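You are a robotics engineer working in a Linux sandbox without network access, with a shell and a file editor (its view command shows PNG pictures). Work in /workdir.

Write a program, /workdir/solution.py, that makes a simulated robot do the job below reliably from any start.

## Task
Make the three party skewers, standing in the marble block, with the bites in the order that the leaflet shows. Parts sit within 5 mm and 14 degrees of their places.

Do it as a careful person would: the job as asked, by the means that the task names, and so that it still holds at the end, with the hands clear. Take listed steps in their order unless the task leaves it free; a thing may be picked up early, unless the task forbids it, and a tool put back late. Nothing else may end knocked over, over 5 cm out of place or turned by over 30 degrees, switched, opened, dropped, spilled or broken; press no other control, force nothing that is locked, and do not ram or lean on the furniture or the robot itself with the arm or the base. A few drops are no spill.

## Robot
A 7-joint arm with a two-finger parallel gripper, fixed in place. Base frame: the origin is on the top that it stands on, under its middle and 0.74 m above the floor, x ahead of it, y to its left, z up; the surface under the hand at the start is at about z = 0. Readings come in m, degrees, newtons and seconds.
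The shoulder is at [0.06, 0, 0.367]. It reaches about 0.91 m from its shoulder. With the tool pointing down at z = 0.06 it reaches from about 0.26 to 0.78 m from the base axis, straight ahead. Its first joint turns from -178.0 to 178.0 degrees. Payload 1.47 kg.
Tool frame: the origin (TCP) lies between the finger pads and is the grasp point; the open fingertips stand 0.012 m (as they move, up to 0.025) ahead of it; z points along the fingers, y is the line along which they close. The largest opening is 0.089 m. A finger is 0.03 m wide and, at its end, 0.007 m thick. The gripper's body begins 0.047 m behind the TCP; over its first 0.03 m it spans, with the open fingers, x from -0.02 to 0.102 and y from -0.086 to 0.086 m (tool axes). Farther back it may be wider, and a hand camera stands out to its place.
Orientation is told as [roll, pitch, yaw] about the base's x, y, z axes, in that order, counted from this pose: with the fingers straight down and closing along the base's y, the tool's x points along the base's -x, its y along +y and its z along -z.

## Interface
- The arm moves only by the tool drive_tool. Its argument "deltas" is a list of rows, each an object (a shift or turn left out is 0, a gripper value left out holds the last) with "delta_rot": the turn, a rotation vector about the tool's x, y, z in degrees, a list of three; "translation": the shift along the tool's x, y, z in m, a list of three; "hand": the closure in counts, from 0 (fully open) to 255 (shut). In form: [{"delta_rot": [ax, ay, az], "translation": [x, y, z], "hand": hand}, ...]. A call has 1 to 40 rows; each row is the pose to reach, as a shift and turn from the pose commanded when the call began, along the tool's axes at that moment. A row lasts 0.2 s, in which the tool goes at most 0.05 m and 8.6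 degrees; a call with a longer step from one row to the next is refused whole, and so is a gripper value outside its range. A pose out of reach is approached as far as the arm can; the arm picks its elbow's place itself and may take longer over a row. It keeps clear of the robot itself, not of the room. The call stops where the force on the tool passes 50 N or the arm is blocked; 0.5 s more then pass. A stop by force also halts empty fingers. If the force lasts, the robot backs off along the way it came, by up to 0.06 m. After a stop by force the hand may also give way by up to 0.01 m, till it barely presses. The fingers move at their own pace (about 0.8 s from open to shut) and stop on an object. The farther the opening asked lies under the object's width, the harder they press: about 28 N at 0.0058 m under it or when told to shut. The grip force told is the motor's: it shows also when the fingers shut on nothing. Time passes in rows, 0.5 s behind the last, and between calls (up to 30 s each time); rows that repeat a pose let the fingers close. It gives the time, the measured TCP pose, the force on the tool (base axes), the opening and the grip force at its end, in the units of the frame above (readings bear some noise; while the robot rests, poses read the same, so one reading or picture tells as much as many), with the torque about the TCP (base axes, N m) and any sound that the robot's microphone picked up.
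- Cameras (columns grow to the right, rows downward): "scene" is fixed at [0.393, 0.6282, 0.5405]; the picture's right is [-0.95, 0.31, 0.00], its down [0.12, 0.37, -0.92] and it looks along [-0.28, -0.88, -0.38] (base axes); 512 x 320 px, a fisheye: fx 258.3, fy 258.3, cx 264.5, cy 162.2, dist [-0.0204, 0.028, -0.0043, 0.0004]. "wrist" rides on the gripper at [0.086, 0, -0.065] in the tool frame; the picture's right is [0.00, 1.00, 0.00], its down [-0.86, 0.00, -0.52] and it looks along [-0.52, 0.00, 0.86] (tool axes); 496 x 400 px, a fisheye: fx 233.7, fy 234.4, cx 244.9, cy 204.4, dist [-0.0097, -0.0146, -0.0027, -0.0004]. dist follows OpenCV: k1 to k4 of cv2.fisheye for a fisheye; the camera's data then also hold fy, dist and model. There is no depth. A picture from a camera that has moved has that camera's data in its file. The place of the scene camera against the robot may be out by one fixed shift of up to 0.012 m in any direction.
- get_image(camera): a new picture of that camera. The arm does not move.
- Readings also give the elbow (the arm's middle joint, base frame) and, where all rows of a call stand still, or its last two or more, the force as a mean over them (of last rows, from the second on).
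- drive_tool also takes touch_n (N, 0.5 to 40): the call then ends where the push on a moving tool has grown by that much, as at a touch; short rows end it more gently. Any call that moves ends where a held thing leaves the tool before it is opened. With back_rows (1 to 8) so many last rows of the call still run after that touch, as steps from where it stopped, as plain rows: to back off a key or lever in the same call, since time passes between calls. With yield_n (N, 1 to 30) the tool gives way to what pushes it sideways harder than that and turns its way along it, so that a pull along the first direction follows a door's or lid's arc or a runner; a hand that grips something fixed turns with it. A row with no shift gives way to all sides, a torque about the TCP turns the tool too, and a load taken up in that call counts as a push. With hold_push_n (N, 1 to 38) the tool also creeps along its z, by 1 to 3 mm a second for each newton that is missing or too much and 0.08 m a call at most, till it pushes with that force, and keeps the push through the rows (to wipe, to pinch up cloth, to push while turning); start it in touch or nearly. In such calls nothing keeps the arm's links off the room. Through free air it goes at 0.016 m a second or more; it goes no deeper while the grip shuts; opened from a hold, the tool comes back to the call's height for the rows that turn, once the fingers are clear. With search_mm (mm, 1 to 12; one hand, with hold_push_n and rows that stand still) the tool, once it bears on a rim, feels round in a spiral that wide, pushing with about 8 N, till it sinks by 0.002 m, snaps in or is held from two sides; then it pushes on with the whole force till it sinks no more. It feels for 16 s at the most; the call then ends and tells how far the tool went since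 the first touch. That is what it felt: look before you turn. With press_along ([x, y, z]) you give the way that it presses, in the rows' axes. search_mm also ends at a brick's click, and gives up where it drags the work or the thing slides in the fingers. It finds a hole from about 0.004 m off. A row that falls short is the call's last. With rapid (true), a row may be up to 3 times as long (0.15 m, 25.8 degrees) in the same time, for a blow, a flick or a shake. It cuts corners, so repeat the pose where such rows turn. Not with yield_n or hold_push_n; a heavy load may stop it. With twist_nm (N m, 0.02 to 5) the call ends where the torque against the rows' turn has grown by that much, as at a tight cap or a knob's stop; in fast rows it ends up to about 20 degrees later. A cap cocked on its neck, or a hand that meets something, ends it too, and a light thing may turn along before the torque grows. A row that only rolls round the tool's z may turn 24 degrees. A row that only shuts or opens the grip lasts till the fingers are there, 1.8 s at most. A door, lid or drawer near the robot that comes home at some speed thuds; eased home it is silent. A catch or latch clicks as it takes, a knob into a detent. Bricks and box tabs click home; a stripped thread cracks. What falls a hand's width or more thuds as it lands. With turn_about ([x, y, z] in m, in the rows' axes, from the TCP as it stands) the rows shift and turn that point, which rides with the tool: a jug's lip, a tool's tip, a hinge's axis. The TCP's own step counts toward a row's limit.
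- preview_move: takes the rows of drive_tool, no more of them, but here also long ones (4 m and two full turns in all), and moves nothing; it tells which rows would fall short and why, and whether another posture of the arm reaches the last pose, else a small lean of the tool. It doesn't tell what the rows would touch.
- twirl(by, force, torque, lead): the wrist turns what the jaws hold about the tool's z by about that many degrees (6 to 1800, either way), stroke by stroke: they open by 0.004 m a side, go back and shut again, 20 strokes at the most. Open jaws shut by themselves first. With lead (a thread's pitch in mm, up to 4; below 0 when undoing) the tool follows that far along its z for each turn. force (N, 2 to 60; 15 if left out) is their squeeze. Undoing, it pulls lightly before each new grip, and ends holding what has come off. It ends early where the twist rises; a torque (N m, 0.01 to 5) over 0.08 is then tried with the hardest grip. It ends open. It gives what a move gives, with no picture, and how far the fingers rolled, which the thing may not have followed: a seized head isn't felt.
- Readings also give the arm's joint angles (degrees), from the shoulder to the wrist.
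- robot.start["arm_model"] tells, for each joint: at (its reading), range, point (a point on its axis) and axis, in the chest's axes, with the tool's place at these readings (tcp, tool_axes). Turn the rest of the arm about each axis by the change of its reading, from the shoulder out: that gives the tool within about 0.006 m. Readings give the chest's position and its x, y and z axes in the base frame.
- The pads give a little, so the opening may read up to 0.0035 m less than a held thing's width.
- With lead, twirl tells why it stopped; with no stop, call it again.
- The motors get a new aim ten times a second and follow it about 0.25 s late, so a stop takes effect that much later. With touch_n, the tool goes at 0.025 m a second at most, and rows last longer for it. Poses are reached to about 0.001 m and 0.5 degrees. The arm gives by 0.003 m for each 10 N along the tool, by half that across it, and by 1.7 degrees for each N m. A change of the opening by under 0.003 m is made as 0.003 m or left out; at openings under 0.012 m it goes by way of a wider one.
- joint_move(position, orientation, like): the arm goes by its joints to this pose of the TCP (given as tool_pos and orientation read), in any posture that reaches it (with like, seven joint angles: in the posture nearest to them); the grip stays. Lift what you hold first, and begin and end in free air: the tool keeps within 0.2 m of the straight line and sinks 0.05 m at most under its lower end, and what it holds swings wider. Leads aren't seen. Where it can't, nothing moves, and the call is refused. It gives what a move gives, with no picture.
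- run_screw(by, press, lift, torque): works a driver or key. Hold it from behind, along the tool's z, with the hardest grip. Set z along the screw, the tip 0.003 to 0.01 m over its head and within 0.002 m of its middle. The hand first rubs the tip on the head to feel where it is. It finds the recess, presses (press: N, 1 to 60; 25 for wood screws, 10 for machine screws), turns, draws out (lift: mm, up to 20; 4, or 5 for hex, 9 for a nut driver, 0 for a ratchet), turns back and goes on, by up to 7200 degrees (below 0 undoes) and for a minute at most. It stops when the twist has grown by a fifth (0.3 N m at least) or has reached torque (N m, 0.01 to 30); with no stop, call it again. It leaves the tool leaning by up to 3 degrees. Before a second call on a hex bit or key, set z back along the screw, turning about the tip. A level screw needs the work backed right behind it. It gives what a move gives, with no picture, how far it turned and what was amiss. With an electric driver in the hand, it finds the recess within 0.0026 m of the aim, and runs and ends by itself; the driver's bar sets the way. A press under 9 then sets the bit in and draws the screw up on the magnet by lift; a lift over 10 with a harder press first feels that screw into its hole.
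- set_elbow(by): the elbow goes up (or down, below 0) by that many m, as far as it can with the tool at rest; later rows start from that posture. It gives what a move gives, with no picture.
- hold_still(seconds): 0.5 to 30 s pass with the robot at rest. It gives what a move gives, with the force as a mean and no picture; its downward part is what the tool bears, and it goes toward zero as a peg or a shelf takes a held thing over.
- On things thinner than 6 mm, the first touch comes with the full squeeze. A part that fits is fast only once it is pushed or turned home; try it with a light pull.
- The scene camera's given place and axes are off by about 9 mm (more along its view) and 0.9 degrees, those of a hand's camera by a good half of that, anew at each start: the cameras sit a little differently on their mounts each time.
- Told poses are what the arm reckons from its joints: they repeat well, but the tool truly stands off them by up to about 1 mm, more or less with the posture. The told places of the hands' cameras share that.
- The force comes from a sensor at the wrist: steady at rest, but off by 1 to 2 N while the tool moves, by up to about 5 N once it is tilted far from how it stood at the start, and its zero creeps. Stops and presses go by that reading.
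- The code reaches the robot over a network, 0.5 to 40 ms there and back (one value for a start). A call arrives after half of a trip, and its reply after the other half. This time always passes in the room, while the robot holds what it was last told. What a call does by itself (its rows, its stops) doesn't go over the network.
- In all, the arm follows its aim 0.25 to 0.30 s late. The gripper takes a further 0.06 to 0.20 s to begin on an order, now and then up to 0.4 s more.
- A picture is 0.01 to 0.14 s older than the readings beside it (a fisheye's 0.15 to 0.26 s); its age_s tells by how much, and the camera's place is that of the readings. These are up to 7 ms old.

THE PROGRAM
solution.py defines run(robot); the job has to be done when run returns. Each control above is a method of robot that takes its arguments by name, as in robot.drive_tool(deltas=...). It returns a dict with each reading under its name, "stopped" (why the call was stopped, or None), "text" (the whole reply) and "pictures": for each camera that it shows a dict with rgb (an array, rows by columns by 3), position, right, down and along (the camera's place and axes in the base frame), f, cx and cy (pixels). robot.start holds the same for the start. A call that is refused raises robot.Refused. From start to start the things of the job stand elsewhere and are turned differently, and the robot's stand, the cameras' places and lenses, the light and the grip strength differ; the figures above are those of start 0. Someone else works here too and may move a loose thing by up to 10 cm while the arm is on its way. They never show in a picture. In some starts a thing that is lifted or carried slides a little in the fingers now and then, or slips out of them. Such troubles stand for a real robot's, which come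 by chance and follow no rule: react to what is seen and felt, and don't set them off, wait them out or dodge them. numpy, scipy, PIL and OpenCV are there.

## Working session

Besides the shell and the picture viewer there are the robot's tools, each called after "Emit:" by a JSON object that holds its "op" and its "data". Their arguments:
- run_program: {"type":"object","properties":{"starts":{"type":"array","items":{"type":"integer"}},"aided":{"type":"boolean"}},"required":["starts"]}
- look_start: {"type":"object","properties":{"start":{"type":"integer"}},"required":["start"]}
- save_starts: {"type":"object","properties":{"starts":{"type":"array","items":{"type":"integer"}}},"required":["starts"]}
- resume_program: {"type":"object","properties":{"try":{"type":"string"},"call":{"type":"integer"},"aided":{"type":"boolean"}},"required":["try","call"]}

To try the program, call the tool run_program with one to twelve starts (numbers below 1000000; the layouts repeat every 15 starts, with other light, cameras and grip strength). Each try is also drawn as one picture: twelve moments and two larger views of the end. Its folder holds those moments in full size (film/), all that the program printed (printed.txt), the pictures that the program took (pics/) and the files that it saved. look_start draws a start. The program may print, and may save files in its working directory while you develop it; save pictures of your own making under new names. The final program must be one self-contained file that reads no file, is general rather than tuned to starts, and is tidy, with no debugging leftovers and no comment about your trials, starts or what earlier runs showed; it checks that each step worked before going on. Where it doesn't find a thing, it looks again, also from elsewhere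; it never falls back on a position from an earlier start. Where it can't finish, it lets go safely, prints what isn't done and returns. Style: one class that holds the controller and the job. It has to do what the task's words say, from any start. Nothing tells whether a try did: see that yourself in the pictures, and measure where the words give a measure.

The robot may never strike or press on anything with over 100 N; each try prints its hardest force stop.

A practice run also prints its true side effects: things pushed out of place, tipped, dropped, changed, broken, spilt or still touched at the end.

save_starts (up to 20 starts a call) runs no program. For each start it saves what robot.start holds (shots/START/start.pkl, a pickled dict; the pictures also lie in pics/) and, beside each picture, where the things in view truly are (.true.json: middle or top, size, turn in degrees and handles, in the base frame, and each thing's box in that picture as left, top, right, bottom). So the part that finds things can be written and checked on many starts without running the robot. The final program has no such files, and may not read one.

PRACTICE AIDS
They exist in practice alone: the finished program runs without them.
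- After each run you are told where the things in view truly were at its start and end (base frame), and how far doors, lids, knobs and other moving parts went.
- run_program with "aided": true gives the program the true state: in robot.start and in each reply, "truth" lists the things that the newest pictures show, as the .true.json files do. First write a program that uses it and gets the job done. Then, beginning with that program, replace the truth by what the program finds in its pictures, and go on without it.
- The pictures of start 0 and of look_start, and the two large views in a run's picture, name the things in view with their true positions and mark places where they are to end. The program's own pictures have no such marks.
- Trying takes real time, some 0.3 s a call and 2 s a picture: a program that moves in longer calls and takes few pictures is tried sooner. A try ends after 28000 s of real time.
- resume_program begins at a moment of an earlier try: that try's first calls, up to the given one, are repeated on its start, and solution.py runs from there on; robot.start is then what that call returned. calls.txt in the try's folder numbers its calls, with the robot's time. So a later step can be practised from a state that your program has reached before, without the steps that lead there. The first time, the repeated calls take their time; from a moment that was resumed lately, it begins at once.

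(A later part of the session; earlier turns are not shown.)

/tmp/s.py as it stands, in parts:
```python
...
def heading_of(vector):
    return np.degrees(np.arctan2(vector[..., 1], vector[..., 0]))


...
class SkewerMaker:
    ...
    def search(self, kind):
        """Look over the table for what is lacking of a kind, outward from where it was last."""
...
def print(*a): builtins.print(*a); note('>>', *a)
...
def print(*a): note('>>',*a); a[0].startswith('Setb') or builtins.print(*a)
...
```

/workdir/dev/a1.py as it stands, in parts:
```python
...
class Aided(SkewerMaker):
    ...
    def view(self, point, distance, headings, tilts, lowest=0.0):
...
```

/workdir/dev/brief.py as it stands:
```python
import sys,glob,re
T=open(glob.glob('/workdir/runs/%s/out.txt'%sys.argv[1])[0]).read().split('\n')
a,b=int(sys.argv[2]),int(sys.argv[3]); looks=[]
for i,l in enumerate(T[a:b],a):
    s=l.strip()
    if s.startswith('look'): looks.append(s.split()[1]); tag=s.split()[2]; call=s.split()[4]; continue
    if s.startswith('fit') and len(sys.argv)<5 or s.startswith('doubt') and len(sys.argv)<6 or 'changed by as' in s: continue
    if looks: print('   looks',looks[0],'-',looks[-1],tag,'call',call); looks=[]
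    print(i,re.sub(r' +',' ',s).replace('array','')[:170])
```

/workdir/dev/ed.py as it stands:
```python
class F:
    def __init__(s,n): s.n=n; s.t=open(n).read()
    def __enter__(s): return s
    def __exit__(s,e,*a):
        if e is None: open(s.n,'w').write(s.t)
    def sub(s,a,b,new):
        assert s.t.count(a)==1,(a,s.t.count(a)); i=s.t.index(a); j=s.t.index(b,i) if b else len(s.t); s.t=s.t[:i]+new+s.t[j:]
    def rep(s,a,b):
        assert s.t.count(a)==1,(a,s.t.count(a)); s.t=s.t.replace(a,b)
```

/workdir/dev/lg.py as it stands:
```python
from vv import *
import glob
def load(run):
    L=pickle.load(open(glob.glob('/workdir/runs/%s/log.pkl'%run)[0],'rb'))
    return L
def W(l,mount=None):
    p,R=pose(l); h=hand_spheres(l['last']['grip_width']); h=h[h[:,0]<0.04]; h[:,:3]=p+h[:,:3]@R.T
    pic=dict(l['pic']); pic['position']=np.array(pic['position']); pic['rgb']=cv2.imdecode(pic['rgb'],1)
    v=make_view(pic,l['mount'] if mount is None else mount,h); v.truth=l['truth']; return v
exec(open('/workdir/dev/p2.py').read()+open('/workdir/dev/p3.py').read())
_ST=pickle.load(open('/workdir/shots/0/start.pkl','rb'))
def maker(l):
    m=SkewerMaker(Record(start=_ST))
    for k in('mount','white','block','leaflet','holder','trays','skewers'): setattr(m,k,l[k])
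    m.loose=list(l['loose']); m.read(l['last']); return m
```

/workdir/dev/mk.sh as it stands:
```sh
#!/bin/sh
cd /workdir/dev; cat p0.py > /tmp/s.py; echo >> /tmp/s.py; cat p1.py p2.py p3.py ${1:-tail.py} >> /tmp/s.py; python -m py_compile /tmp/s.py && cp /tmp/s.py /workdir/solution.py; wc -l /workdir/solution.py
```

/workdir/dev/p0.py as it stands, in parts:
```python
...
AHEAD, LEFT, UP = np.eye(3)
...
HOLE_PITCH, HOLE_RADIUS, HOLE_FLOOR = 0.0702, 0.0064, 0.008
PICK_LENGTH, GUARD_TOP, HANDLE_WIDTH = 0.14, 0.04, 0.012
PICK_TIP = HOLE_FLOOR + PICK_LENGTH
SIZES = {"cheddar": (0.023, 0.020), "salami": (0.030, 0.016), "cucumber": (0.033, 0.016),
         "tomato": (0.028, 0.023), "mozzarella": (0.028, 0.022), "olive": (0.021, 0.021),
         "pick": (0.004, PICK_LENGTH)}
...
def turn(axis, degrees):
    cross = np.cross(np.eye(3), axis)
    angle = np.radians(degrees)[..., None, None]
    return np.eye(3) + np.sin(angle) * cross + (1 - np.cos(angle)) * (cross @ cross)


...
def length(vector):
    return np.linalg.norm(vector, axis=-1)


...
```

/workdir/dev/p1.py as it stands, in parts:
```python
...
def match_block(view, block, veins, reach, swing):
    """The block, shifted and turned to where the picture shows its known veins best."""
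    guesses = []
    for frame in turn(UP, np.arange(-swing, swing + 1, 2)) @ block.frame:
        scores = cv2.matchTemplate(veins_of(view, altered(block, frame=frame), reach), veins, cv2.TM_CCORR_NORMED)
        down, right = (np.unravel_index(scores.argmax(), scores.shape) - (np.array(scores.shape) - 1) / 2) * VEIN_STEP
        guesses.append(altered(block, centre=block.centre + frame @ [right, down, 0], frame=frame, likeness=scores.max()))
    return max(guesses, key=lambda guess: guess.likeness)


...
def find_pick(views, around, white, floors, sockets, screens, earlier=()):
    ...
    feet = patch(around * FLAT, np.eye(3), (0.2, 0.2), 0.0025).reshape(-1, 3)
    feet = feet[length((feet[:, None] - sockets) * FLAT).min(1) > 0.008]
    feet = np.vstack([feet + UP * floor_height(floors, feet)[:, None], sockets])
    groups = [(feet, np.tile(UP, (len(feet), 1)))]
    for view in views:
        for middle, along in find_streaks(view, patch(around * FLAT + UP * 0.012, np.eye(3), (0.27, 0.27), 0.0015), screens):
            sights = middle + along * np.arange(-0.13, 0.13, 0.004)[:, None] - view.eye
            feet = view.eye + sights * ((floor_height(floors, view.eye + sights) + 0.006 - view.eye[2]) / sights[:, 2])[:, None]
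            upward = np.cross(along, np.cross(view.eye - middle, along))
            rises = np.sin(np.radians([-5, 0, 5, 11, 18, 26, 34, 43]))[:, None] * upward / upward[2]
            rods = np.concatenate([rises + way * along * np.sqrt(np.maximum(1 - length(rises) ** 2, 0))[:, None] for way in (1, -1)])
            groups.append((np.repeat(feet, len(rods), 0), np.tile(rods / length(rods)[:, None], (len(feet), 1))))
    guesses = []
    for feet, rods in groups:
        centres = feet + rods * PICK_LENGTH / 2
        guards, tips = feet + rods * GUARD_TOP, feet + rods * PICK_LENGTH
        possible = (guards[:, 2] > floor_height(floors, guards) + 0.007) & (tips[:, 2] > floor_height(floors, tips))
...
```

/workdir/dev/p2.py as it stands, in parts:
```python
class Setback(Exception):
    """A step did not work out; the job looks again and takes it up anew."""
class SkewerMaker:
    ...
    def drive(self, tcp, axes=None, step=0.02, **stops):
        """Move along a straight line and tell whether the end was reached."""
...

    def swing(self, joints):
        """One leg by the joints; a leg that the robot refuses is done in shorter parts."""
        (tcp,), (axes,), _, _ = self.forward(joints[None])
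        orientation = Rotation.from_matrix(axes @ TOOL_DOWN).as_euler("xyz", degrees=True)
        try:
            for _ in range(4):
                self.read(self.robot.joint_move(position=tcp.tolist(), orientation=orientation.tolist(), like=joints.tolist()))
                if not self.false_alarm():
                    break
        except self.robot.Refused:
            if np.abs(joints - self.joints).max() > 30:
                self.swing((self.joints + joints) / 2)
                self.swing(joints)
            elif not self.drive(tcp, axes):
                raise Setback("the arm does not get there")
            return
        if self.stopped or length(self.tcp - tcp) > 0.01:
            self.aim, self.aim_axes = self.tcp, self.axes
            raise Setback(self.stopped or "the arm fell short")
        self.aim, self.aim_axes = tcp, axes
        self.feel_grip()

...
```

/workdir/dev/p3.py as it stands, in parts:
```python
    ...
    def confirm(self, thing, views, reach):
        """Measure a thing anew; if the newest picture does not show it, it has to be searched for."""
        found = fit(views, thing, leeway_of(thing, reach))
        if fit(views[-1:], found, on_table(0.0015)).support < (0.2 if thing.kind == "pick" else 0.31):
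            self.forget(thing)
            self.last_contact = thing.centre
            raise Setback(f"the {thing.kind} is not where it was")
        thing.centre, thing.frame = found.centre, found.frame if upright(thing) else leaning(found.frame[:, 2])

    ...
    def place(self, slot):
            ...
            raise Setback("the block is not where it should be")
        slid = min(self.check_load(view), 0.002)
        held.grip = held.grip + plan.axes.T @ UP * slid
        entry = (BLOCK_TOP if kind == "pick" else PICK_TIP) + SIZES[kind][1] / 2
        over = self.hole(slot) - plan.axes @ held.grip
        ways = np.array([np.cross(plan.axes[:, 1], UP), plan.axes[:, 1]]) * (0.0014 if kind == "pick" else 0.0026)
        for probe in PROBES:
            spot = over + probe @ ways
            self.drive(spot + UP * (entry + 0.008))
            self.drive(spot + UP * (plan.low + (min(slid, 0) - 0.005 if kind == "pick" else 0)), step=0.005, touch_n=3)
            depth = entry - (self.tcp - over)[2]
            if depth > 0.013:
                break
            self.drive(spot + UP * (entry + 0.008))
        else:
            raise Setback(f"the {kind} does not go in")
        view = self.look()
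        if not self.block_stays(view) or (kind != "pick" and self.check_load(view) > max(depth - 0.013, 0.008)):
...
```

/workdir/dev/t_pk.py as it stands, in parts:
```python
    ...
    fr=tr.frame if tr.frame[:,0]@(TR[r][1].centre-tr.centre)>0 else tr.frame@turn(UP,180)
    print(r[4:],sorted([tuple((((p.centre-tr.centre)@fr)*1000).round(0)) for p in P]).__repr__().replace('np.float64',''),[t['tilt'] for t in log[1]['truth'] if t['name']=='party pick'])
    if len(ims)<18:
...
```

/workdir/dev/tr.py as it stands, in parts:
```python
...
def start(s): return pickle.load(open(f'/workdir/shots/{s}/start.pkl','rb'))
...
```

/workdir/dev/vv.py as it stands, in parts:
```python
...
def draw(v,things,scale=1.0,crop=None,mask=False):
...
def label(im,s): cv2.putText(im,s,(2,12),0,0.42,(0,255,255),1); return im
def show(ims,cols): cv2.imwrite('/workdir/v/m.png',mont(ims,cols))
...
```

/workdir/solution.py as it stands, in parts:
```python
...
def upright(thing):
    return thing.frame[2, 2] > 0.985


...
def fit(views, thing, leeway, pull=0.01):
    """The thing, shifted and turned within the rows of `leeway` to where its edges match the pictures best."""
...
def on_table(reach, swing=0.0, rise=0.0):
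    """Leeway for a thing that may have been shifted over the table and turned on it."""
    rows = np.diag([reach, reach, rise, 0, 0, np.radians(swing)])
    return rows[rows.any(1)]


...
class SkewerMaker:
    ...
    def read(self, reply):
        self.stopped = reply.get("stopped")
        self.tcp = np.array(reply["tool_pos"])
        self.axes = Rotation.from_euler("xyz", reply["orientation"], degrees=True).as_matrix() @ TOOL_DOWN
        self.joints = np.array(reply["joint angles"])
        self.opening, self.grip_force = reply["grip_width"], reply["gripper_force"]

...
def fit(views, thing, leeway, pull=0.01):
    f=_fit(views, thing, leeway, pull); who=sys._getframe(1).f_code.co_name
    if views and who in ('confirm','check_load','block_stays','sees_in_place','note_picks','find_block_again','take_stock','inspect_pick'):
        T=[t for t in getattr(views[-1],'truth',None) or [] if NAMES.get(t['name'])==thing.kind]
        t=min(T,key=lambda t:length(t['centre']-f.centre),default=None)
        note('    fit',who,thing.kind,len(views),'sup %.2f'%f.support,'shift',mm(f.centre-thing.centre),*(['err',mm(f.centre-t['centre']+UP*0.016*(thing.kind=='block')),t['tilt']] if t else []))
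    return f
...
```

```bash
cd /workdir/dev && python brief.py 027_start212 46 200 | cut -c1-170 | head -70; echo; python brief.py 027_start214 149 216 | cut -c1-170
```

```text
46 DROP pick [0.3714 0.0137 0.1826]
47 >> Setback: the pick is not in the fingers
48 STEP pick 0 1
   looks 15 - 18 sightings call 68
56 stray 3 pick [0.3525 0.1931 0.088 ] like 0.24 sup 0.30 lean 0 err [ 1.5 -22.9 14. ] 0
   looks 19 - 22 inspect_pick call 82
61 stray 4 pick [0.3606 0.0043 0.0522] like 0.32 sup 0.32 lean 43 err [ -8.4 -8.7 -13.8] 24
62 inspected None pick [0.3525 0.1931 0.088 ] like 0.24 sup 0.30 lean 0 err [ 1.5 -22.9 14. ] 0
   looks 23 - 25 sightings call 92
66 stray 3 pick [0.2305 0.117 0.0208] like 0.11 sup 0.25 lean 85 err [-120.5 -99. -53.2] 0
   looks 26 - 28 sightings call 101
70 stray 3 pick [0.2966 0.104 0.0542] like 0.06 sup 0.21 lean 53 err [-72.4 91. -11.8] 24
   looks 29 - 31 sightings call 110
74 stray 3 pick [0.3303 0.2202 0.088 ] like 0.42 sup 0.28 lean 0 err [-20.7 4.2 14. ] 0
   looks 32 - 35 inspect_pick call 123
79 stray 4 pick [0.3622 0.0027 0.0543] like 0.28 sup 0.33 lean 47 err [ -6.8 -10.3 -11.7] 24
80 inspected None pick [0.3303 0.2202 0.088 ] like 0.42 sup 0.28 lean 0 err [-20.7 4.2 14. ] 0
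   looks 36 - 38 sightings call 132
84 stray 3 pick [ 0.3516 -0.0086 0.0211] like 0.27 sup 0.28 lean 79 err [-17.4 -21.6 -44.9] 24
85 inspected None pick [ 0.3516 -0.0086 0.0211] like 0.27 sup 0.28 lean 79 err [-17.4 -21.6 -44.9] 24
   looks 39 - 41 sightings call 141
89 stray 3 pick [0.3213 0.0101 0.0449] like 0.07 sup 0.17 lean 57 err [-47.7 -2.9 -21.1] 24
   looks 42 - 44 sightings call 150
93 stray 3 pick [ 0.6108 -0.1477 0.074 ] like 0.06 sup 0.20 lean 0 err [ 241.8 -160.7 8. ] 24
   looks 45 - 47 sightings call 159
97 stray 3 pick [ 0.4619 -0.1394 0.004 ] like 0.00 sup 0.31 lean 88 err [ 92.9 -152.4 -62. ] 24
   looks 48 - 49 sightings call 167
100 stray 2 pick [0.3497 0.2298 0.088 ] like 0.24 sup 0.37 lean 0 err [-1.3 13.8 14. ] 0
   looks 50 - 53 inspect_pick call 180
105 stray 4 pick [0.3566 0.2274 0.088 ] like 0.16 sup 0.25 lean 0 err [ 5.6 11.4 14. ] 0
106 inspected None pick [0.3497 0.2298 0.088 ] like 0.24 sup 0.37 lean 0 err [-1.3 13.8 14. ] 0
   looks 54 - 55 sightings call 186
109 stray 2 pick [ 0.7928 -0.5446 0.0269] like 0.04 sup 0.11 lean 72 err [ 423.8 -557.6 -39.1] 24
   looks 56 - 58 sightings call 196
113 stray 3 pick [0.2665 0.2898 0.0559] like 0.04 sup 0.15 lean 60 err [-41.5 30.8 -18.1] 0
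   looks 59 - 61 sightings call 205
117 stray 3 pick [0.3469 0.2327 0.088 ] like 0.21 sup 0.37 lean 0 err [-4.1 16.7 14. ] 0
   looks 62 - 65 inspect_pick call 218
122 stray 4 pick [ 0.3527 -0.0099 0.0077] like 0.12 sup 0.30 lean 90 err [-16.3 -22.9 -58.3] 24
123 inspected None pick [0.3469 0.2327 0.088 ] like 0.21 sup 0.37 lean 0 err [-4.1 16.7 14. ] 0
   looks 66 - 67 sightings call 224
126 stray 2 pick [-0.0672 0.3426 0.0375] like 0.06 sup 0.23 lean 65 err [-375.2 83.6 -36.5] 0
   looks 68 - 68 sightings call 228
128 stray 1 pick [0.6915 0.0129 0.0484] like 0.00 sup 0.26 lean 43 err [322.5 -0.1 -17.6] 24
   looks 69 - 70 sightings call 237
131 stray 2 pick [0.3522 0.2428 0.0192] like 0.25 sup 0.48 lean 83 err [ 1.2 26.8 -54.8] 0
   looks 71 - 74 inspect_pick call 255
136 stray 4 pick [ 0.3589 -0.0032 0.048 ] like 0.25 sup 0.25 lean 55 err [-10.1 -16.2 -18. ] 24
137 inspected None pick [0.3522 0.2428 0.0192] like 0.25 sup 0.48 lean 83 err [ 1.2 26.8 -54.8] 0
   looks 75 - 76 sightings call 262
140 stray 2 pick [ 0.3584 -0.5256 0.0186] like 0.05 sup 0.12 lean 81 err [ -10.6 -538.6 -47.4] 24
   looks 77 - 77 look_at_holder call 265
143 inspected 1 pick [0.3084 0.2579 0.074 ] like 1.00 sup 0.45 lean 0 err [ 0.4 -1.1 0. ] 0
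144 plan pick [0.3084 0.2579 0.074 ] (0, 'lean 0', ([ 0., 0., 57.]), 0.9)
   looks 78 - 79 take call 273
151 grip 0.0 0.0041 25.4
   looks 80 - 80 place call 279
163 !! 308 515.6 stopped in row 6: the force on the tool passed its limit at [] [0.3598, -0.0123, 0.1473] [-0.4, -0.2, 0.4] 0.0036 26.1
165 >> Setback: the pick does not go in
166 STEP pick 0 2
167 SET DOWN
   looks 81 - 84 sightings call 330
175 stray 3 pick [ 0.4215 -0.1772 0.07 ] like 0.51 sup 0.55 lean 0 err [ 0.5 -0.2 0. ] 1
   looks 85 - 88 inspect_pick call 342
180 stray 4 pick [ 0.4215 -0.177 0.07 ] like 0.54 sup 0.52 lean 0 err [ 0.5 -0. 0. ] 1
181 inspected 4 pick [ 0.4215 -0.177 0.07 ] like 0.54 sup 0.52 lean 0 err [ 0.5 -0. 0. ] 1
   looks 89 - 91 sightings call 351
185 stray 3 pick [ 0.4202 -0.1745 0.07 ] like 0.38 sup 0.40 lean 0 err [-0.8 2.5 0. ] 1
   looks 92 - 95 inspect_pick call 363
190 stray 4 pick [ 0.4215 -0.1771 0.07 ] like 0.52 sup 0.50 lean 0 err [ 0.5 -0.1 0. ] 1

149 DROP pick [0.5284 0.0702 0.3197]
150 >> Setback: the pick is not in the fingers
151 STEP pick 2 1
   looks 53 - 56 sightings call 240
159 stray 3 pick [ 0.6237 -0.1338 0.0458] like 0.09 sup 0.21 lean 51 err [171.7 -81.8 -32.2] 0
   looks 57 - 59 sightings call 249
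163 stray 3 pick [ 0.5053 -0.0514 0.0384] like 0.01 sup 0.33 lean 59 err [ 53.3 0.6 -39.6] 0
   looks 60 - 62 sightings call 258
167 stray 3 pick [0.2837 0.1729 0.0507] like 0.04 sup 0.31 lean 60 err [-148.3 157.9 -27.3] 0
   looks 63 - 65 sightings call 267
171 stray 3 pick [ 0.634 -0.1645 0.0253] like 0.03 sup 0.26 lean 77 err [ 182. -112.5 -52.7] 0
   looks 66 - 67 sightings call 274
174 stray 2 pick [0.5101 0.1461 0.027 ] like 0.14 sup 0.22 lean 71 err [-56.9 23.1 -33. ] 34
   looks 68 - 70 sightings call 283
178 stray 3 pick [0.5045 0.1407 0.0087] like 0.04 sup 0.37 lean 85 err [-62.5 17.7 -51.3] 34
   looks 71 - 73 sightings call 292
182 stray 3 pick [ 0.4852 -0.0071 0.0044] like 0.00 sup 0.37 lean 86 err [ 33.2 44.9 -73.6] 0
   looks 74 - 75 sightings call 298
185 stray 2 pick [0.6645 0.1633 0.0065] like 0.07 sup 0.20 lean 84 err [ 97.5 40.3 -53.5] 34
   looks 76 - 78 sightings call 307
189 stray 3 pick [ 0.6191 -0.1591 0.074 ] like 0.04 sup 0.18 lean 0 err [ 167.1 -107.1 -4. ] 0
   looks 79 - 81 sightings call 316
193 stray 3 pick [ 0.3107 -0.0095 0.0554] like 0.05 sup 0.17 lean 48 err [-121.3 -24.5 -22.6] 0
   looks 82 - 84 sightings call 325
197 stray 3 pick [0.3295 0.0515 0.0337] like 0.07 sup 0.15 lean 74 err [-102.5 36.5 -44.3] 0
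   looks 85 - 87 sightings call 334
201 stray 3 pick [0.3319 0.1508 0.0186] like 0.06 sup 0.17 lean 91 err [-100.1 135.8 -59.4] 0
   looks 88 - 90 sightings call 343
205 stray 3 pick [ 0.6529 -0.316 0.074 ] like 0.02 sup 0.19 lean 0 err [ 200.9 -264. -4. ] 0
   looks 91 - 92 sightings call 352
208 stray 2 pick [0.2561 0.2465 0.0566] like 0.06 sup 0.13 lean 49 err [-175.9 231.5 -21.4] 0
   looks 93 - 94 sightings call 359
211 stray 2 pick [ 0.5888 -0.1924 0.0615] like 0.03 sup 0.19 lean 45 err [ 136.8 -140.4 -16.5] 0
   looks 95 - 96 sightings call 365
214 stray 2 pick [ 0.6177 -0.3193 0.0437] like 0.00 sup 0.17 lean 64 err [ 165.7 -267.3 -34.3] 0
215 >> Setback: no pick is in sight
```

View /workdir/runs/027_start212/film.png

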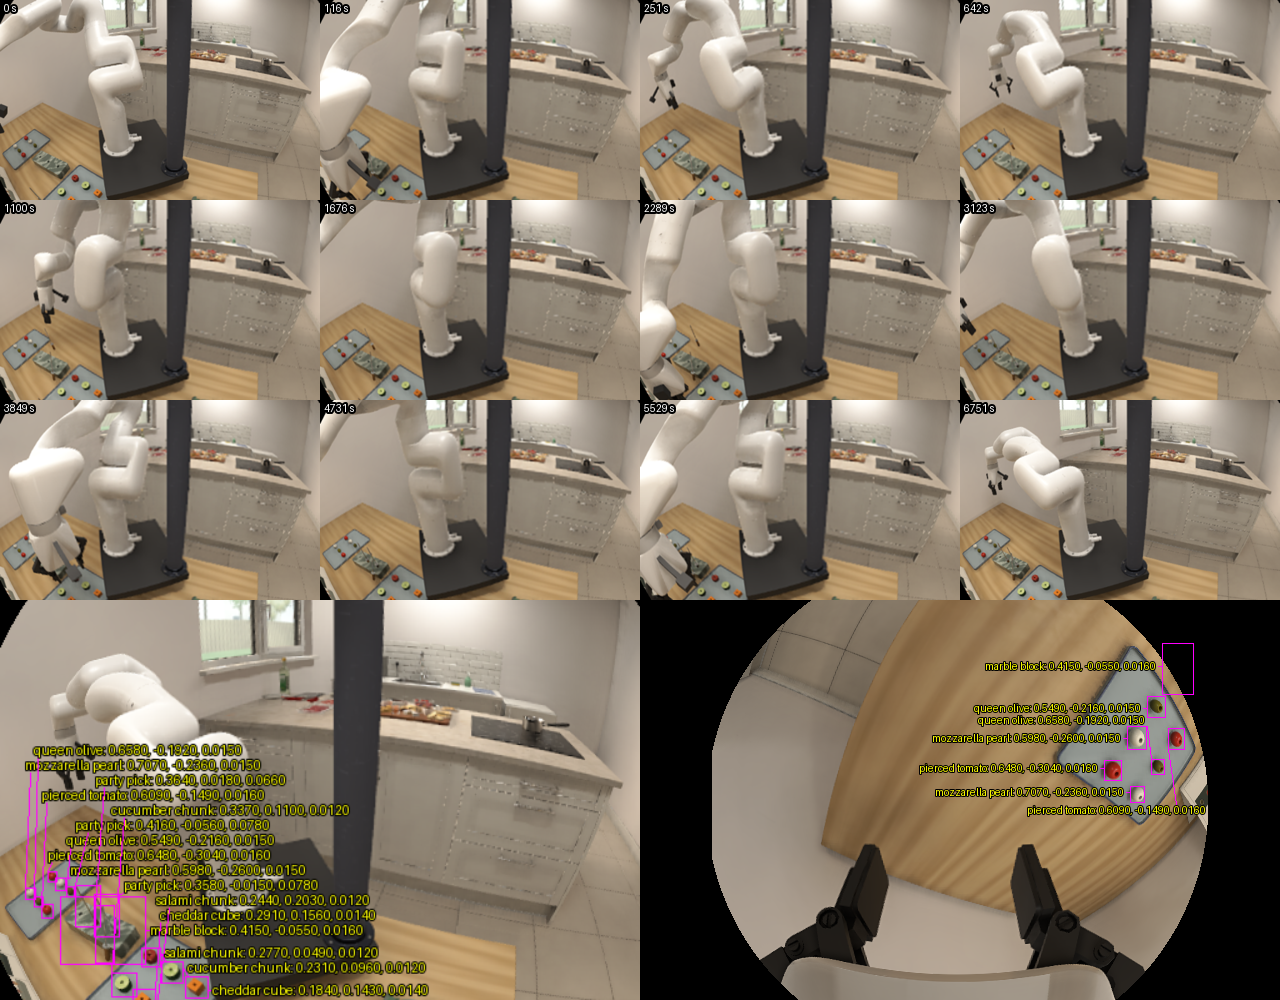

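```bash
cd /workdir/dev && cat t1.py; cat > /tmp/j.py <<'E'
import glob,re,numpy as np
J=[];R=[]
for d in sorted(glob.glob('/workdir/runs/02*/out.txt')):
    n=0
    for l in open(d):
        m=re.search(r' J \[(.*?)\]',l)
        if m: J.append(np.array(m.group(1).split(),float))
        m=re.search(r"REFUSED joint_move (.*?)\{'position': \[(.*?)\].*'like': \[(.*?)\]",l)
        if m and n<6: n+=1; R.append((d.split('/')[-2],m.group(1)[:30],np.array(m.group(2).split(','),float).round(2),np.array(m.group(3).split(','),float).round()))
J=np.array(J); np.set_printoptions(suppress=True,linewidth=200)
print(len(J)); print(np.percentile(J,[0,0.1,1,99,99.9,100],axis=0))
for r in R: print(*r)
import pickle; print(pickle.load(open('/workdir/shots/0/start.pkl','rb'))['arm_model']['range'])
E
python /tmp/j.py | cut -c1-130
```

```text
from lg import *
def job(a):
    run,ks,around=a
    L=load(run); m=maker(L[ks[-1]]); m.loose=[t for t in m.loose if t.kind!='pick' or upright(t)]; views=[W(L[k]) for k in ks]
    p=m.stray_pick(views,np.array(around)); t=nearest(L[ks[-1]],'pick',p.centre); s='%s %s like %.2f sup %.2f %s err %s'%(run,ks,p.likeness,p.support,p.centre,t and 1000*(p.centre-t['centre']))
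    if p.likeness>0.3 and len(ks)>2:
        m.loose.append(p); g=m.plan_grasp(p,1); s+=str(g and (g.tilt,round(np.degrees(np.arcsin(g.axes[2,0]))),g.grip*1000,g.opening,g.squeeze,g.cost))
    return s
A='025_start203'; B='025_start205'
for s in pmap(job,[(A,[17,18,19],[.35,.29,0]),(A,[21,22,23],[.35,.45,0]),(A,[24,25],[.39,.44,0]),(A,[26,27,28,29],[.28,.32,0]),(A,[40,41,42,43],[.27,.31,0]),(A,[54,55,56],[.35,.46,0]),(A,[57,58,59,60],[.27,.31,0]),(A,[65,66,67,68],[.34,.45,0]),(A,[155,156,157],[.26,.08,0]),(A,[176,177,178,179],[.35,.44,0]),(A,[185,186,187,188],[.39,.44,0]),(A,[189,190,191,192],[.39,.44,0]),(B,[39,40,41,42],[.43,.1,0]),('024_start208',[27,28,29,30],[.2,.5,0])]): print(s)
7019
[[-155.     -76.     -72.      25.    -136.     -62.    -169.   ]
 [-109.946  -55.     -28.      28.     -99.982  -45.982 -168.   ]
 [ -81.     -44.     -14.      41.     -55.     -10.82  -161.   ]
 [  97.82    69.      14.     169.82    54.      81.     161.   ]
 [ 106.      79.982   34.     174.     104.892   94.     167.   ]
 [ 109.      83.      75.     175.     156.     123.     169.   ]]
021_start200 it found no way there; nothing [ 0.52 -0.11  0.2 ] [ -3.  25.  -1. 106. -24.  71. 142.]
021_start207 it found no way there; nothing [ 0.27 -0.4   0.2 ] [-52.  23.  -1. 108. -20.  73. 148.]
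024_start201 it found no way there; nothing [-0.18  0.04  0.2 ] [-162.   -5.   -1.  150.  -30.   74.  156.]
024_start208 it found no way there; nothing [ 0.41 -0.14  0.35] [-30. -26.  -1. 142.  21.  56. -71.]
024_start208 it found no way there; nothing [-0.16  0.71  0.12] [109.  61.  -1.  62.  -6.  43.  23.]
024_start208 it found no way there; nothing [-0.16  0.71  0.12] [109.  61.  -1.  62.  -6.  43.  23.]
025_start201 it found no way there; nothing [0.35 0.24 0.33] [ 63. -41. -26. 160. -27.  30.  12.]
025_start203 it found no way there; nothing [ 0.38 -0.07  0.26] [  8.  -7.   1. 140. -33.  72. 139.]
025_start203 it found no way there; nothing [0.42 0.16 0.16] [ 11.   2.  15. 149. -30.  24.  70.]
025_start203 it found no way there; nothing [0.33 0.15 0.24] [  -1.   15.    2.  127.   35.   94. -156.]
025_start203 it found no way there; nothing [ 0.15 -0.22  0.23] [-72. -41.   0. 169.   6.  54.  61.]
025_start203 it found no way there; nothing [ 0.15 -0.22  0.23] [-72. -41.   0. 169.   6.  54.  61.]
025_start203 it found no way there; nothing [ 0.15 -0.22  0.23] [-72. -41.   0. 169.   6.  54.  61.]
026_start203 it found no way there; nothing [0.34 0.21 0.17] [   3.   21.    3.  135.   52.   77. -158.]
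026_start207 it found no way there; nothing [ 0.42 -0.33  0.35] [-43. -10.   0. 130.   0.  40.  79.]
026_start207 it found no way there; nothing [ 0.46 -0.25  0.44] [ -9. -31. -19. 149.  58.   5.  63.]
026_start207 it found no way there; nothing [ 0.41 -0.22  0.37] [  8. -42. -29. 159.  87. -12.  55.]
026_start207 it found no way there; nothing [ 0.46 -0.25  0.44] [ -9. -31. -19. 149.  58.   5.  63.]
027_start203 it found no way there; nothing [0.33 0.2  0.2 ] [  18.   13.    1.  129.   29.   77. -154.]
027_start203 it found no way there; nothing [0.33 0.15 0.24] [  -1.   15.    2.  127.   35.   94. -156.]
027_start212 it found no way there; nothing [ 0.17 -0.2   0.23] [-66. -43.   0. 170.   6.  54.  76.]
027_start212 it found no way there; nothing [ 0.17 -0.2   0.23] [-66. -43.   0. 170.   6.  54.  76.]
027_start212 it found no way there; nothing [ 0.17 -0.2   0.23] [-66. -43.   0. 170.   6.  54.  76.]
027_start214 it found no way there; nothing [0.44 0.03 0.35] [ 30.   7.  -1. 114. -38.  99. 140.]
027_start214 it found no way there; nothing [ 0.09 -0.22  0.35] [-85. -48.   0. 151.   3.  82.  27.]
027_start214 it found no way there; nothing [ 0.09 -0.22  0.35] [-85. -48.   0. 151.   3.  82.  27.]
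027_start214 it found no way there; nothing [ 0.17 -0.27  0.36] [-69. -38.   0. 146.   2.  71.  20.]
027_start214 it found no way there; nothing [ 0.09 -0.22  0.35] [-85. -48.   0. 151.   3.  82.  27.]
027_start214 it found no way there; nothing [ 0.08 -0.16  0.29] [-85. -66.  -0. 168.   2.  83.  27.]
[[-175.0, 175.0], [-116.0, 118.0], [-175.0, 175.0], [-3.0, 181.0], [-175.0, 175.0], [-95.0, 178.0], [-175.0, 175.0]]
```

```bash
cd /workdir/dev && python - <<'E'
from ed import F
with F('p2.py') as f:
    f.rep("def swing(self, joints):","def swing(self, joints, splits=3):")
    f.sub("            if np.abs(joints - self.joints).max() > 30:","                raise Setback(\"the arm does not get there\")",
'''            short = np.abs(joints - self.joints).max() < 30
            if splits and not short:
                self.swing((self.joints + joints) / 2, splits - 1)
                self.swing(joints, splits - 1)
            elif not (short and self.drive(tcp, axes)):
''')
with F('p3.py') as f:
    f.rep('''            self.drive(spot + UP * (entry + 0.008))
            self.drive(spot + UP * (plan.low''','''            self.drive(spot + UP * (entry + 0.008), touch_n=6)
            self.drive(spot + UP * (plan.low''')
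with F('p1.py') as f:
    f.sub("            upward = np.cross(along, np.cross(view.eye - middle, along))","    guesses = []\n    for feet, rods in groups",
'''            normal = np.cross(along, view.eye - middle)
            rods = turn(normal / length(normal), np.r_[PICK_RISES, 180 - PICK_RISES]) @ along
            groups.append((np.repeat(feet, len(rods), 0), np.tile(rods, (len(feet), 1))))
''')
with F('p0.py') as f:
    f.rep("PICK_TIP = HOLE_FLOOR + PICK_LENGTH\n","PICK_TIP = HOLE_FLOOR + PICK_LENGTH\nPICK_RISES = np.array([-6, 0, 6, 12, 19, 27, 35, 43, 51, 59, 66, 73, 80, 87])\n")
E
sed -i "s|('024_start208',\[27,28,29,30\],\[.2,.5,0\])\]|('024_start208',[27,28,29,30],[.2,.5,0]),(C,[16,17,18],[.37,.01,0]),(C,[19,20,21,22],[.35,.19,0]),(C,[36,37,38],[.35,.0,0]),(D,[54,55,56],[.53,.07,0]),(D,[66,67],[.5,.14,0]),(D,[68,69,70],[.5,.14,0]),(D,[74,75],[.6,.14,0])]|; s|B='025_start205'|B='025_start205'; C='027_start212'; D='027_start214'|" t1.py; time python t1.py | sed 's/np.float64//g; s/array//g' | cut -c1-170
```

```text
025_start203 [17, 18, 19] like 0.40 sup 0.39 [0.27 0.31 0.01] err [-0.31  0.28 -0.88](46, -38, ([-18.07,   0.01,  42.81]), (0.015018295823154696), 0.0, (24.94002952475720
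025_start203 [21, 22, 23] like 0.11 sup 0.24 [0.29 0.32 0.04] err [21.94  7.08 23.65]
025_start203 [24, 25] like 0.37 sup 0.33 [0.27 0.31 0.01] err [ 5.94 -3.72  1.09]
025_start203 [26, 27, 28, 29] like 0.39 sup 0.47 [0.27 0.31 0.01] err [-0.64  1.03 -0.24](45, -38, ([-17.7 ,  -0.01,  41.71]), (0.015025690822940665), 0.0, (24.7745539805
025_start203 [40, 41, 42, 43] like 0.35 sup 0.44 [0.27 0.31 0.01] err [ 0.41  0.22 -0.72](44, -38, ([-17.49,  -0.02,  42.15]), (0.015076141690660015), 0.0, (24.7616503338
025_start203 [54, 55, 56] like 0.38 sup 0.46 [0.27 0.31 0.01] err [-0.03  0.92  0.39](46, -38, ([-18.02,   0.  ,  41.16]), (0.01501532461110754), 0.0, (25.086942293487247
025_start203 [57, 58, 59, 60] like 0.40 sup 0.48 [0.27 0.31 0.01] err [-0.22  1.02 -0.05](45, -38, ([-17.65,  -0.  ,  41.44]), (0.015009654845049656), 0.0, (24.8391982025
025_start203 [65, 66, 67, 68] like 0.40 sup 0.45 [0.27 0.31 0.01] err [0.6  0.39 0.18](52, -30, ([-19.68,  -0.  ,  36.5 ]), (0.015015339135892408), 0.0, (26.0219225926350
025_start203 [155, 156, 157] like 0.79 sup 0.48 [0.2  0.11 0.04] err [-0.65  0.19 -0.31](-123, -38, ([35.15,  0.01, -7.99]), (0.024027136390331112), 0.0, (32.600044566016
025_start203 [176, 177, 178, 179] like 0.02 sup 0.24 [0.63 0.65 0.02] err [316.07 440.13 -60.51]
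025_start203 [185, 186, 187, 188] like 0.09 sup 0.19 [0.18 0.53 0.01] err [-135.44  319.36  -64.49]
025_start203 [189, 190, 191, 192] like 0.07 sup 0.24 [0.41 0.41 0.05] err [ 91.18 202.88 -32.03]
025_start205 [39, 40, 41, 42] like 0.58 sup 0.51 [0.43 0.11 0.01] err [-0.54  0.44 -0.18](54, -30, ([-33.86,  -0.05,  46.26]), (0.01511168154432277), 0.0, (34.78742048566
024_start208 [27, 28, 29, 30] like 0.70 sup 0.55 [0.2  0.5  0.01] err [-0.36  0.36 -0.34]None
027_start212 [16, 17, 18] like 0.28 sup 0.40 [0.37 0.01 0.07] err [-0.29 -1.16  0.8 ]
027_start212 [19, 20, 21, 22] like 0.40 sup 0.36 [0.38 0.02 0.07] err [8.17 7.98 8.75](7, 0, ([-5.04,  0.54, 56.69]), (0.02514676336438241), 0.0, (1.0147864768586996))
027_start212 [36, 37, 38] like 0.38 sup 0.39 [0.37 0.01 0.07] err [1.72 1.82 2.47](19, 0, ([-13.38,  -1.7 ,  54.78]), (0.027636912510196045), 0.0, (3.2829569110617767))
027_start214 [54, 55, 56] like 0.29 sup 0.34 [0.56 0.33 0.06] err [-10.26 211.53   2.59]
027_start214 [66, 67] like 0.00 sup 0.40 [0.38 0.21 0.04] err [-186.4    91.89  -21.38]
027_start214 [68, 69, 70] like 0.14 sup 0.27 [0.53 0.08 0.07] err [-41.44 -42.42  10.69]
027_start214 [74, 75] like 0.00 sup 0.45 [0.57 0.1  0.08] err [  4.73 -23.06  16.86]
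real	1m16.906s
user	2m29.479s
sys	0m1.857s
```

```bash
cd /workdir/dev && cat > /tmp/a.py <<'E'
import sys; sys.path.insert(0,'/workdir/dev')
from lg import *
A=load('027_start214')
show([label(draw(W(A[i]),[],0.9),str(i)) for i in (54,55,56,68,69,70)],3)
l=A[55]; print(l['leaflet'].centre,heading_of(l['leaflet'].frame[:,0]),[t for t in l['truth'] if 'pick' in t['name']])
E
python /tmp/a.py | cut -c1-900
```

```text
[0.59 0.07 0.  ] -43.051978294552484 [{'name': 'party pick', 'centre': [0.567, 0.123, 0.06], 'size': [0.018, 0.018, 0.14], 'yaw': 133.0, 'tilt': 34, 'foot_top_z': [-0.004, 0.124]}, {'name': 'party pick', 'centre': [0.452, -0.052, 0.078], 'size': [0.018, 0.018, 0.14], 'yaw': 172.0, 'tilt': 0, 'foot_top_z': [0.008, 0.148]}, {'name': 'party pick', 'centre': [0.432, 0.015, 0.078], 'size': [0.018, 0.018, 0.14], 'yaw': 46.0, 'tilt': 0, 'foot_top_z': [0.008, 0.148]}]
```

View /workdir/v/m.png

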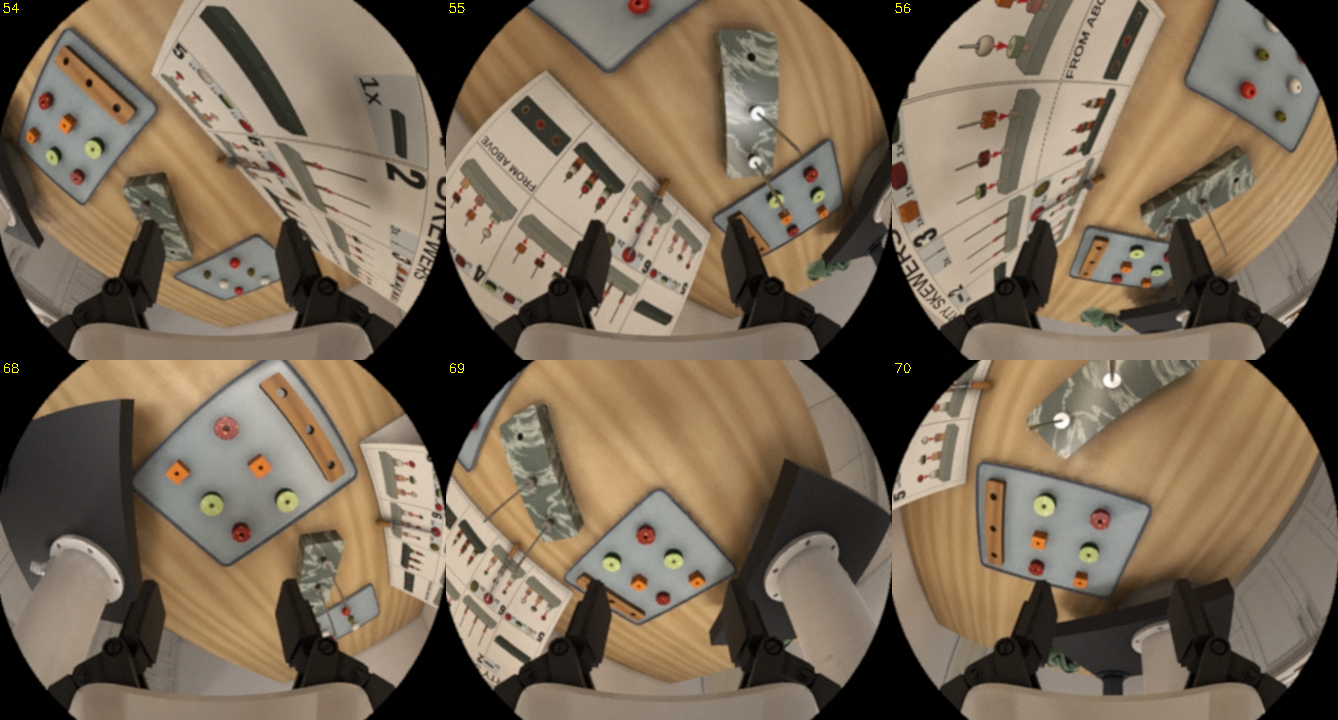

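```bash
cd /workdir/dev && python brief.py 027_start207 66 105 f | cut -c1-150 | grep -v stray; echo; python brief.py 027_start213 118 141 f | cut -c1-150; grep -n "" ../runs/027_start213/out.txt | sed -n 128,140p | cut -c1-200; python brief.py 027_start206 100 135 f | cut -c1-150
```

```text
   looks 24 - 26 inspect_pick call 98
70 inspected 4 pick [ 0.3516 -0.2514 0.0279] like 0.43 sup 0.51 lean 70 err [ 0.6 0.6 -0.1] 70
71 plan pick [ 0.3516 -0.2514 0.0279] (20, 'lean -50', ([-14.2, 0.3, 69. ]), 18.3)
   looks 27 - 27 take call 102
73 fit confirm pick 5 sup 0.48 shift [ 0.1 -0.1 -0.1] err [ 0.7 0.6 -0.2] 70
74 fit confirm pick 1 sup 0.20 shift [-1.1 0.2 0. ] err [-0.4 0.7 -0.2] 70
75 >> Setback: the pick is not where it was
76 STEP pick 0 2
   looks 28 - 28 look_at_holder call 108
78 fit note_picks pick 1 sup 0.17 shift [7.4 2. 0. ] err [ 8. -58.2 0. ] 0
79 fit note_picks pick 1 sup 0.64 shift [0.1 0.7 0. ] err [0.4 0.5 0. ] 0
80 fit note_picks pick 1 sup 0.59 shift [0.5 0.8 0. ] err [0.7 0.6 0. ] 0
   looks 29 - 31 sightings call 117
   looks 32 - 35 inspect_pick call 129
90 inspected 4 pick [ 0.3518 -0.2515 0.0282] like 0.42 sup 0.55 lean 70 err [0.8 0.5 0.2] 70
   looks 36 - 39 inspect_pick call 141
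96 inspected 4 pick [ 0.3516 -0.2514 0.0279] like 0.45 sup 0.51 lean 70 err [ 0.6 0.6 -0.1] 70
97 plan pick [ 0.3516 -0.2514 0.0279] (32, 'lean -38', ([-22.3, -0.1, 61.7]), 20.7)
   looks 40 - 40 take call 145
99 fit confirm pick 5 sup 0.50 shift [ 0.2 -0. 0.1] err [ 0.7 0.5 -0.1] 70
100 fit confirm pick 1 sup 0.32 shift [0.6 0.4 0. ] err [ 1.3 1. -0.1] 70
   looks 41 - 41 take call 149
102 fit confirm pick 6 sup 0.46 shift [-0.1 0.1 -0.1] err [ 0.7 0.6 -0.2] 70
103 fit confirm pick 1 sup 0.20 shift [-0.7 0.2 0. ] err [-0. 0.8 -0.2] 70
104 >> Setback: the pick is not where it was

118 plan pick [0.6294 0.0552 0.0117] (85, 'lean 0', ([-8. , -0. , 15.8]), 27.6)
   looks 45 - 45 take call 178
120 fit confirm pick 5 sup 0.47 shift [0.1 0.4 0.8] err [0.6 0.6 0.5] 85
121 fit confirm pick 1 sup 0.48 shift [0.1 0.1 0. ] err [0.6 0.6 0.5] 85
   looks 46 - 46 take call 182
123 fit confirm pick 6 sup 0.47 shift [-0.1 -0.6 -0.7] err [ 0.4 0. -0.2] 85
124 fit confirm pick 1 sup 0.48 shift [ 0.1 -0.2 0. ] err [ 0.5 -0.2 -0.2] 85
125 grip 0.0 0.0035 25.6
   looks 47 - 47 place call 188
127 fit check_load pick 1 sup 0.47 shift [-0.3 -0. -3.3] err [ 0.3 0.2 -2.6] 1
139 >> Setback: the pick does not go in
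140 STEP pick 1 2
128:    fit check_load pick 1 sup 0.47 shift [-0.3 -0.  -3.3] err [ 0.3  0.2 -2.6] 1
129:   !! 190 288.4 stopped in row 4: the force on the tool changed by as much a [] [0.4371, 0.0921, 0.1114] [-1.9, 0.3, 0.3] 0.0035 25.5
130:   !! 193 291.8 stopped in row 5: the force on the tool changed by as much a [] [0.4367, 0.0939, 0.1113] [-1.4, 0.3, 0.5] 0.0035 25.2
131:   !! 196 295.1 stopped in row 5: the force on the tool changed by as much a [] [0.4375, 0.0913, 0.1107] [-1.3, 0.1, -0.1] 0.0035 25.7
132:   !! 199 298.5 stopped in row 5: the force on the tool changed by as much a [] [0.4356, 0.0925, 0.1104] [-1.0, 0.5, -0.2] 0.0035 25.4
133:   !! 202 302.0 stopped in row 5: the force on the tool changed by as much a [] [0.4382, 0.0926, 0.1092] [-1.5, 0.4, -0.1] 0.0035 25.2
134:   !! 205 305.4 stopped in row 5: the force on the tool changed by as much a [] [0.4353, 0.0935, 0.109] [-1.3, 0.4, -0.2] 0.0035 25.4
135:   !! 208 308.9 stopped in row 5: the force on the tool changed by as much a [] [0.4386, 0.0909, 0.1079] [-1.3, 0.4, -0.4] 0.0035 24.8
136:   !! 211 312.6 stopped in row 6: the force on the tool changed by as much a [] [0.4378, 0.0935, 0.1066] [-1.5, 0.5, 0.0] 0.0035 24.9
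137:   !! 214 316.2 stopped in row 6: the force on the tool changed by as much a [] [0.4359, 0.0913, 0.1051] [-1.4, 0.3, -0.3] 0.0035 25.4
138:   !! 217 319.9 stopped in row 6: the force on the tool changed by as much a [] [0.4361, 0.095, 0.1045] [-1.5, 0.5, -0.4] 0.0035 25.7
139:   !! 220 323.6 stopped in row 6: the force on the tool changed by as much a [] [0.4378, 0.0892, 0.1038] [-1.3, 0.1, -0.1] 0.0035 25.6
140:>> Setback: the pick does not go in
100 grip 0.0 0.004 25.9
   looks 43 - 43 place call 149
102 fit check_load pick 1 sup 0.45 shift [ 0.1 -0.2 0.9] err [-0.9 -0.5 1.2] 0
   looks 44 - 45 sees_in_place call 159
106 fit sees_in_place pick 1 sup 0.47 shift [0.7 0.6 0.3] err [-0.8 0.7 0.3] 0
107 STEP pick 1 0
   looks 46 - 46 look_at_holder call 164
109 fit inspect_pick pick 1 sup 0.09 shift [0.7 1.9 0. ] err [ 46.2 -33.6 14. ] 0
110 inspected None pick [0.3545 0.1875 0.088 ] like 0.22 sup 0.32 lean 0 err [ 45.5 -35.5 14. ] 0
111 >> Setback: the pick is not where it was
112 STEP pick 1 1
   looks 47 - 47 look_at_holder call 168
114 fit note_picks pick 1 sup 0.21 shift [-2.9 -4.6 0. ] err [-19.3 -2.8 -14. ] 0
115 fit note_picks pick 1 sup 0.13 shift [-1.4 -3.4 0. ] err [ 42.9 -42.4 0. ] 0
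116 fit note_picks pick 1 sup 0.51 shift [ 0.4 -0.8 0. ] err [-1.4 -1.5 0. ] 0
   looks 48 - 50 sightings call 177
120 stray 3 pick [0.4151 0.1436 0.088 ] like 0.42 sup 0.55 lean 0 err [-0.9 -0.4 0. ] 0
   looks 51 - 54 inspect_pick call 190
125 stray 4 pick [0.4149 0.1436 0.088 ] like 0.31 sup 0.52 lean 0 err [-1.1 -0.4 0. ] 0
126 inspected 4 pick [0.4149 0.1436 0.088 ] like 0.31 sup 0.52 lean 0 err [-1.1 -0.4 0. ] 0
   looks 55 - 58 inspect_pick call 203
131 stray 4 pick [0.4148 0.1433 0.088 ] like 0.31 sup 0.53 lean 0 err [-1.2 -0.7 0. ] 0
132 inspected 4 pick [0.4148 0.1433 0.088 ] like 0.31 sup 0.53 lean 0 err [-1.2 -0.7 0. ] 0
133 plan pick [0.4148 0.1433 0.088 ] (0, 'lean 0', ([ 0., 0., 57.]), 0.2)
```

```bash
cd /workdir/dev && python - <<'E'
from ed import F
with F('p3.py') as f:
    f.rep('''        if fit(views[-1:], found, on_table(0.0015)).support < (0.2 if thing.kind == "pick" else 0.31):
''','''        least = 0.31 if thing.kind != "pick" else 0.2 if upright(thing) else 0.1
        if fit(views[-1:], found, on_table(0.0015)).support < least:
''')
E
./mk.sh; awk '{print length}' ../solution.py | sort -n | awk '{a[NR]=$1} END{print a[int(NR*.5)],a[int(NR*.9)],a[int(NR*.97)],a[NR]}'; awk 'length>120' ../solution.py | wc -l; awk 'length>130' ../solution.py | wc -l; python - <<'E'
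import ast,re,collections
s=open('/workdir/solution.py').read(); t=ast.parse(s)
names=collections.Counter(re.findall(r'[A-Za-z_]\w*',s))
print([n for n,c in names.items() if c==1 and (n.isupper() or re.search(r'def %s\b|import.*\b%s\b'%(n,n),s))])
for fn in ast.walk(t):
    if isinstance(fn,ast.FunctionDef):
        st=[n.id for n in ast.walk(fn) if isinstance(n,ast.Name) and isinstance(n.ctx,ast.Store)]+[a.arg for a in fn.args.args]
        ld={n.id for n in ast.walk(fn) if isinstance(n,ast.Name) and isinstance(n.ctx,ast.Load)}
        u=[x for x in set(st) if x not in ld and x not in('_','self')]
        if u: print(fn.name,u)
E
which black ruff yapf autopep8 flake8
```

```text
1476 /workdir/solution.py
51 108 125 147
62
22
['SimpleNamespace', 'numpy', 'map_coordinates', 'INTER_CUBIC', 'INTER_LINEAR', 'TM_CCORR_NORMED', 'MORPH_CLOSE', '__init__']which: no black in (/usr/local/sbin:/usr/local/bin:/usr/sbin:/usr/bin:/sbin:/bin)
which: no ruff in (/usr/local/sbin:/usr/local/bin:/usr/sbin:/usr/bin:/sbin:/bin)
which: no yapf in (/usr/local/sbin:/usr/local/bin:/usr/sbin:/usr/bin:/sbin:/bin)
which: no autopep8 in (/usr/local/sbin:/usr/local/bin:/usr/sbin:/usr/bin:/sbin:/bin)
which: no flake8 in (/usr/local/sbin:/usr/local/bin:/usr/sbin:/usr/bin:/sbin:/bin)
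```

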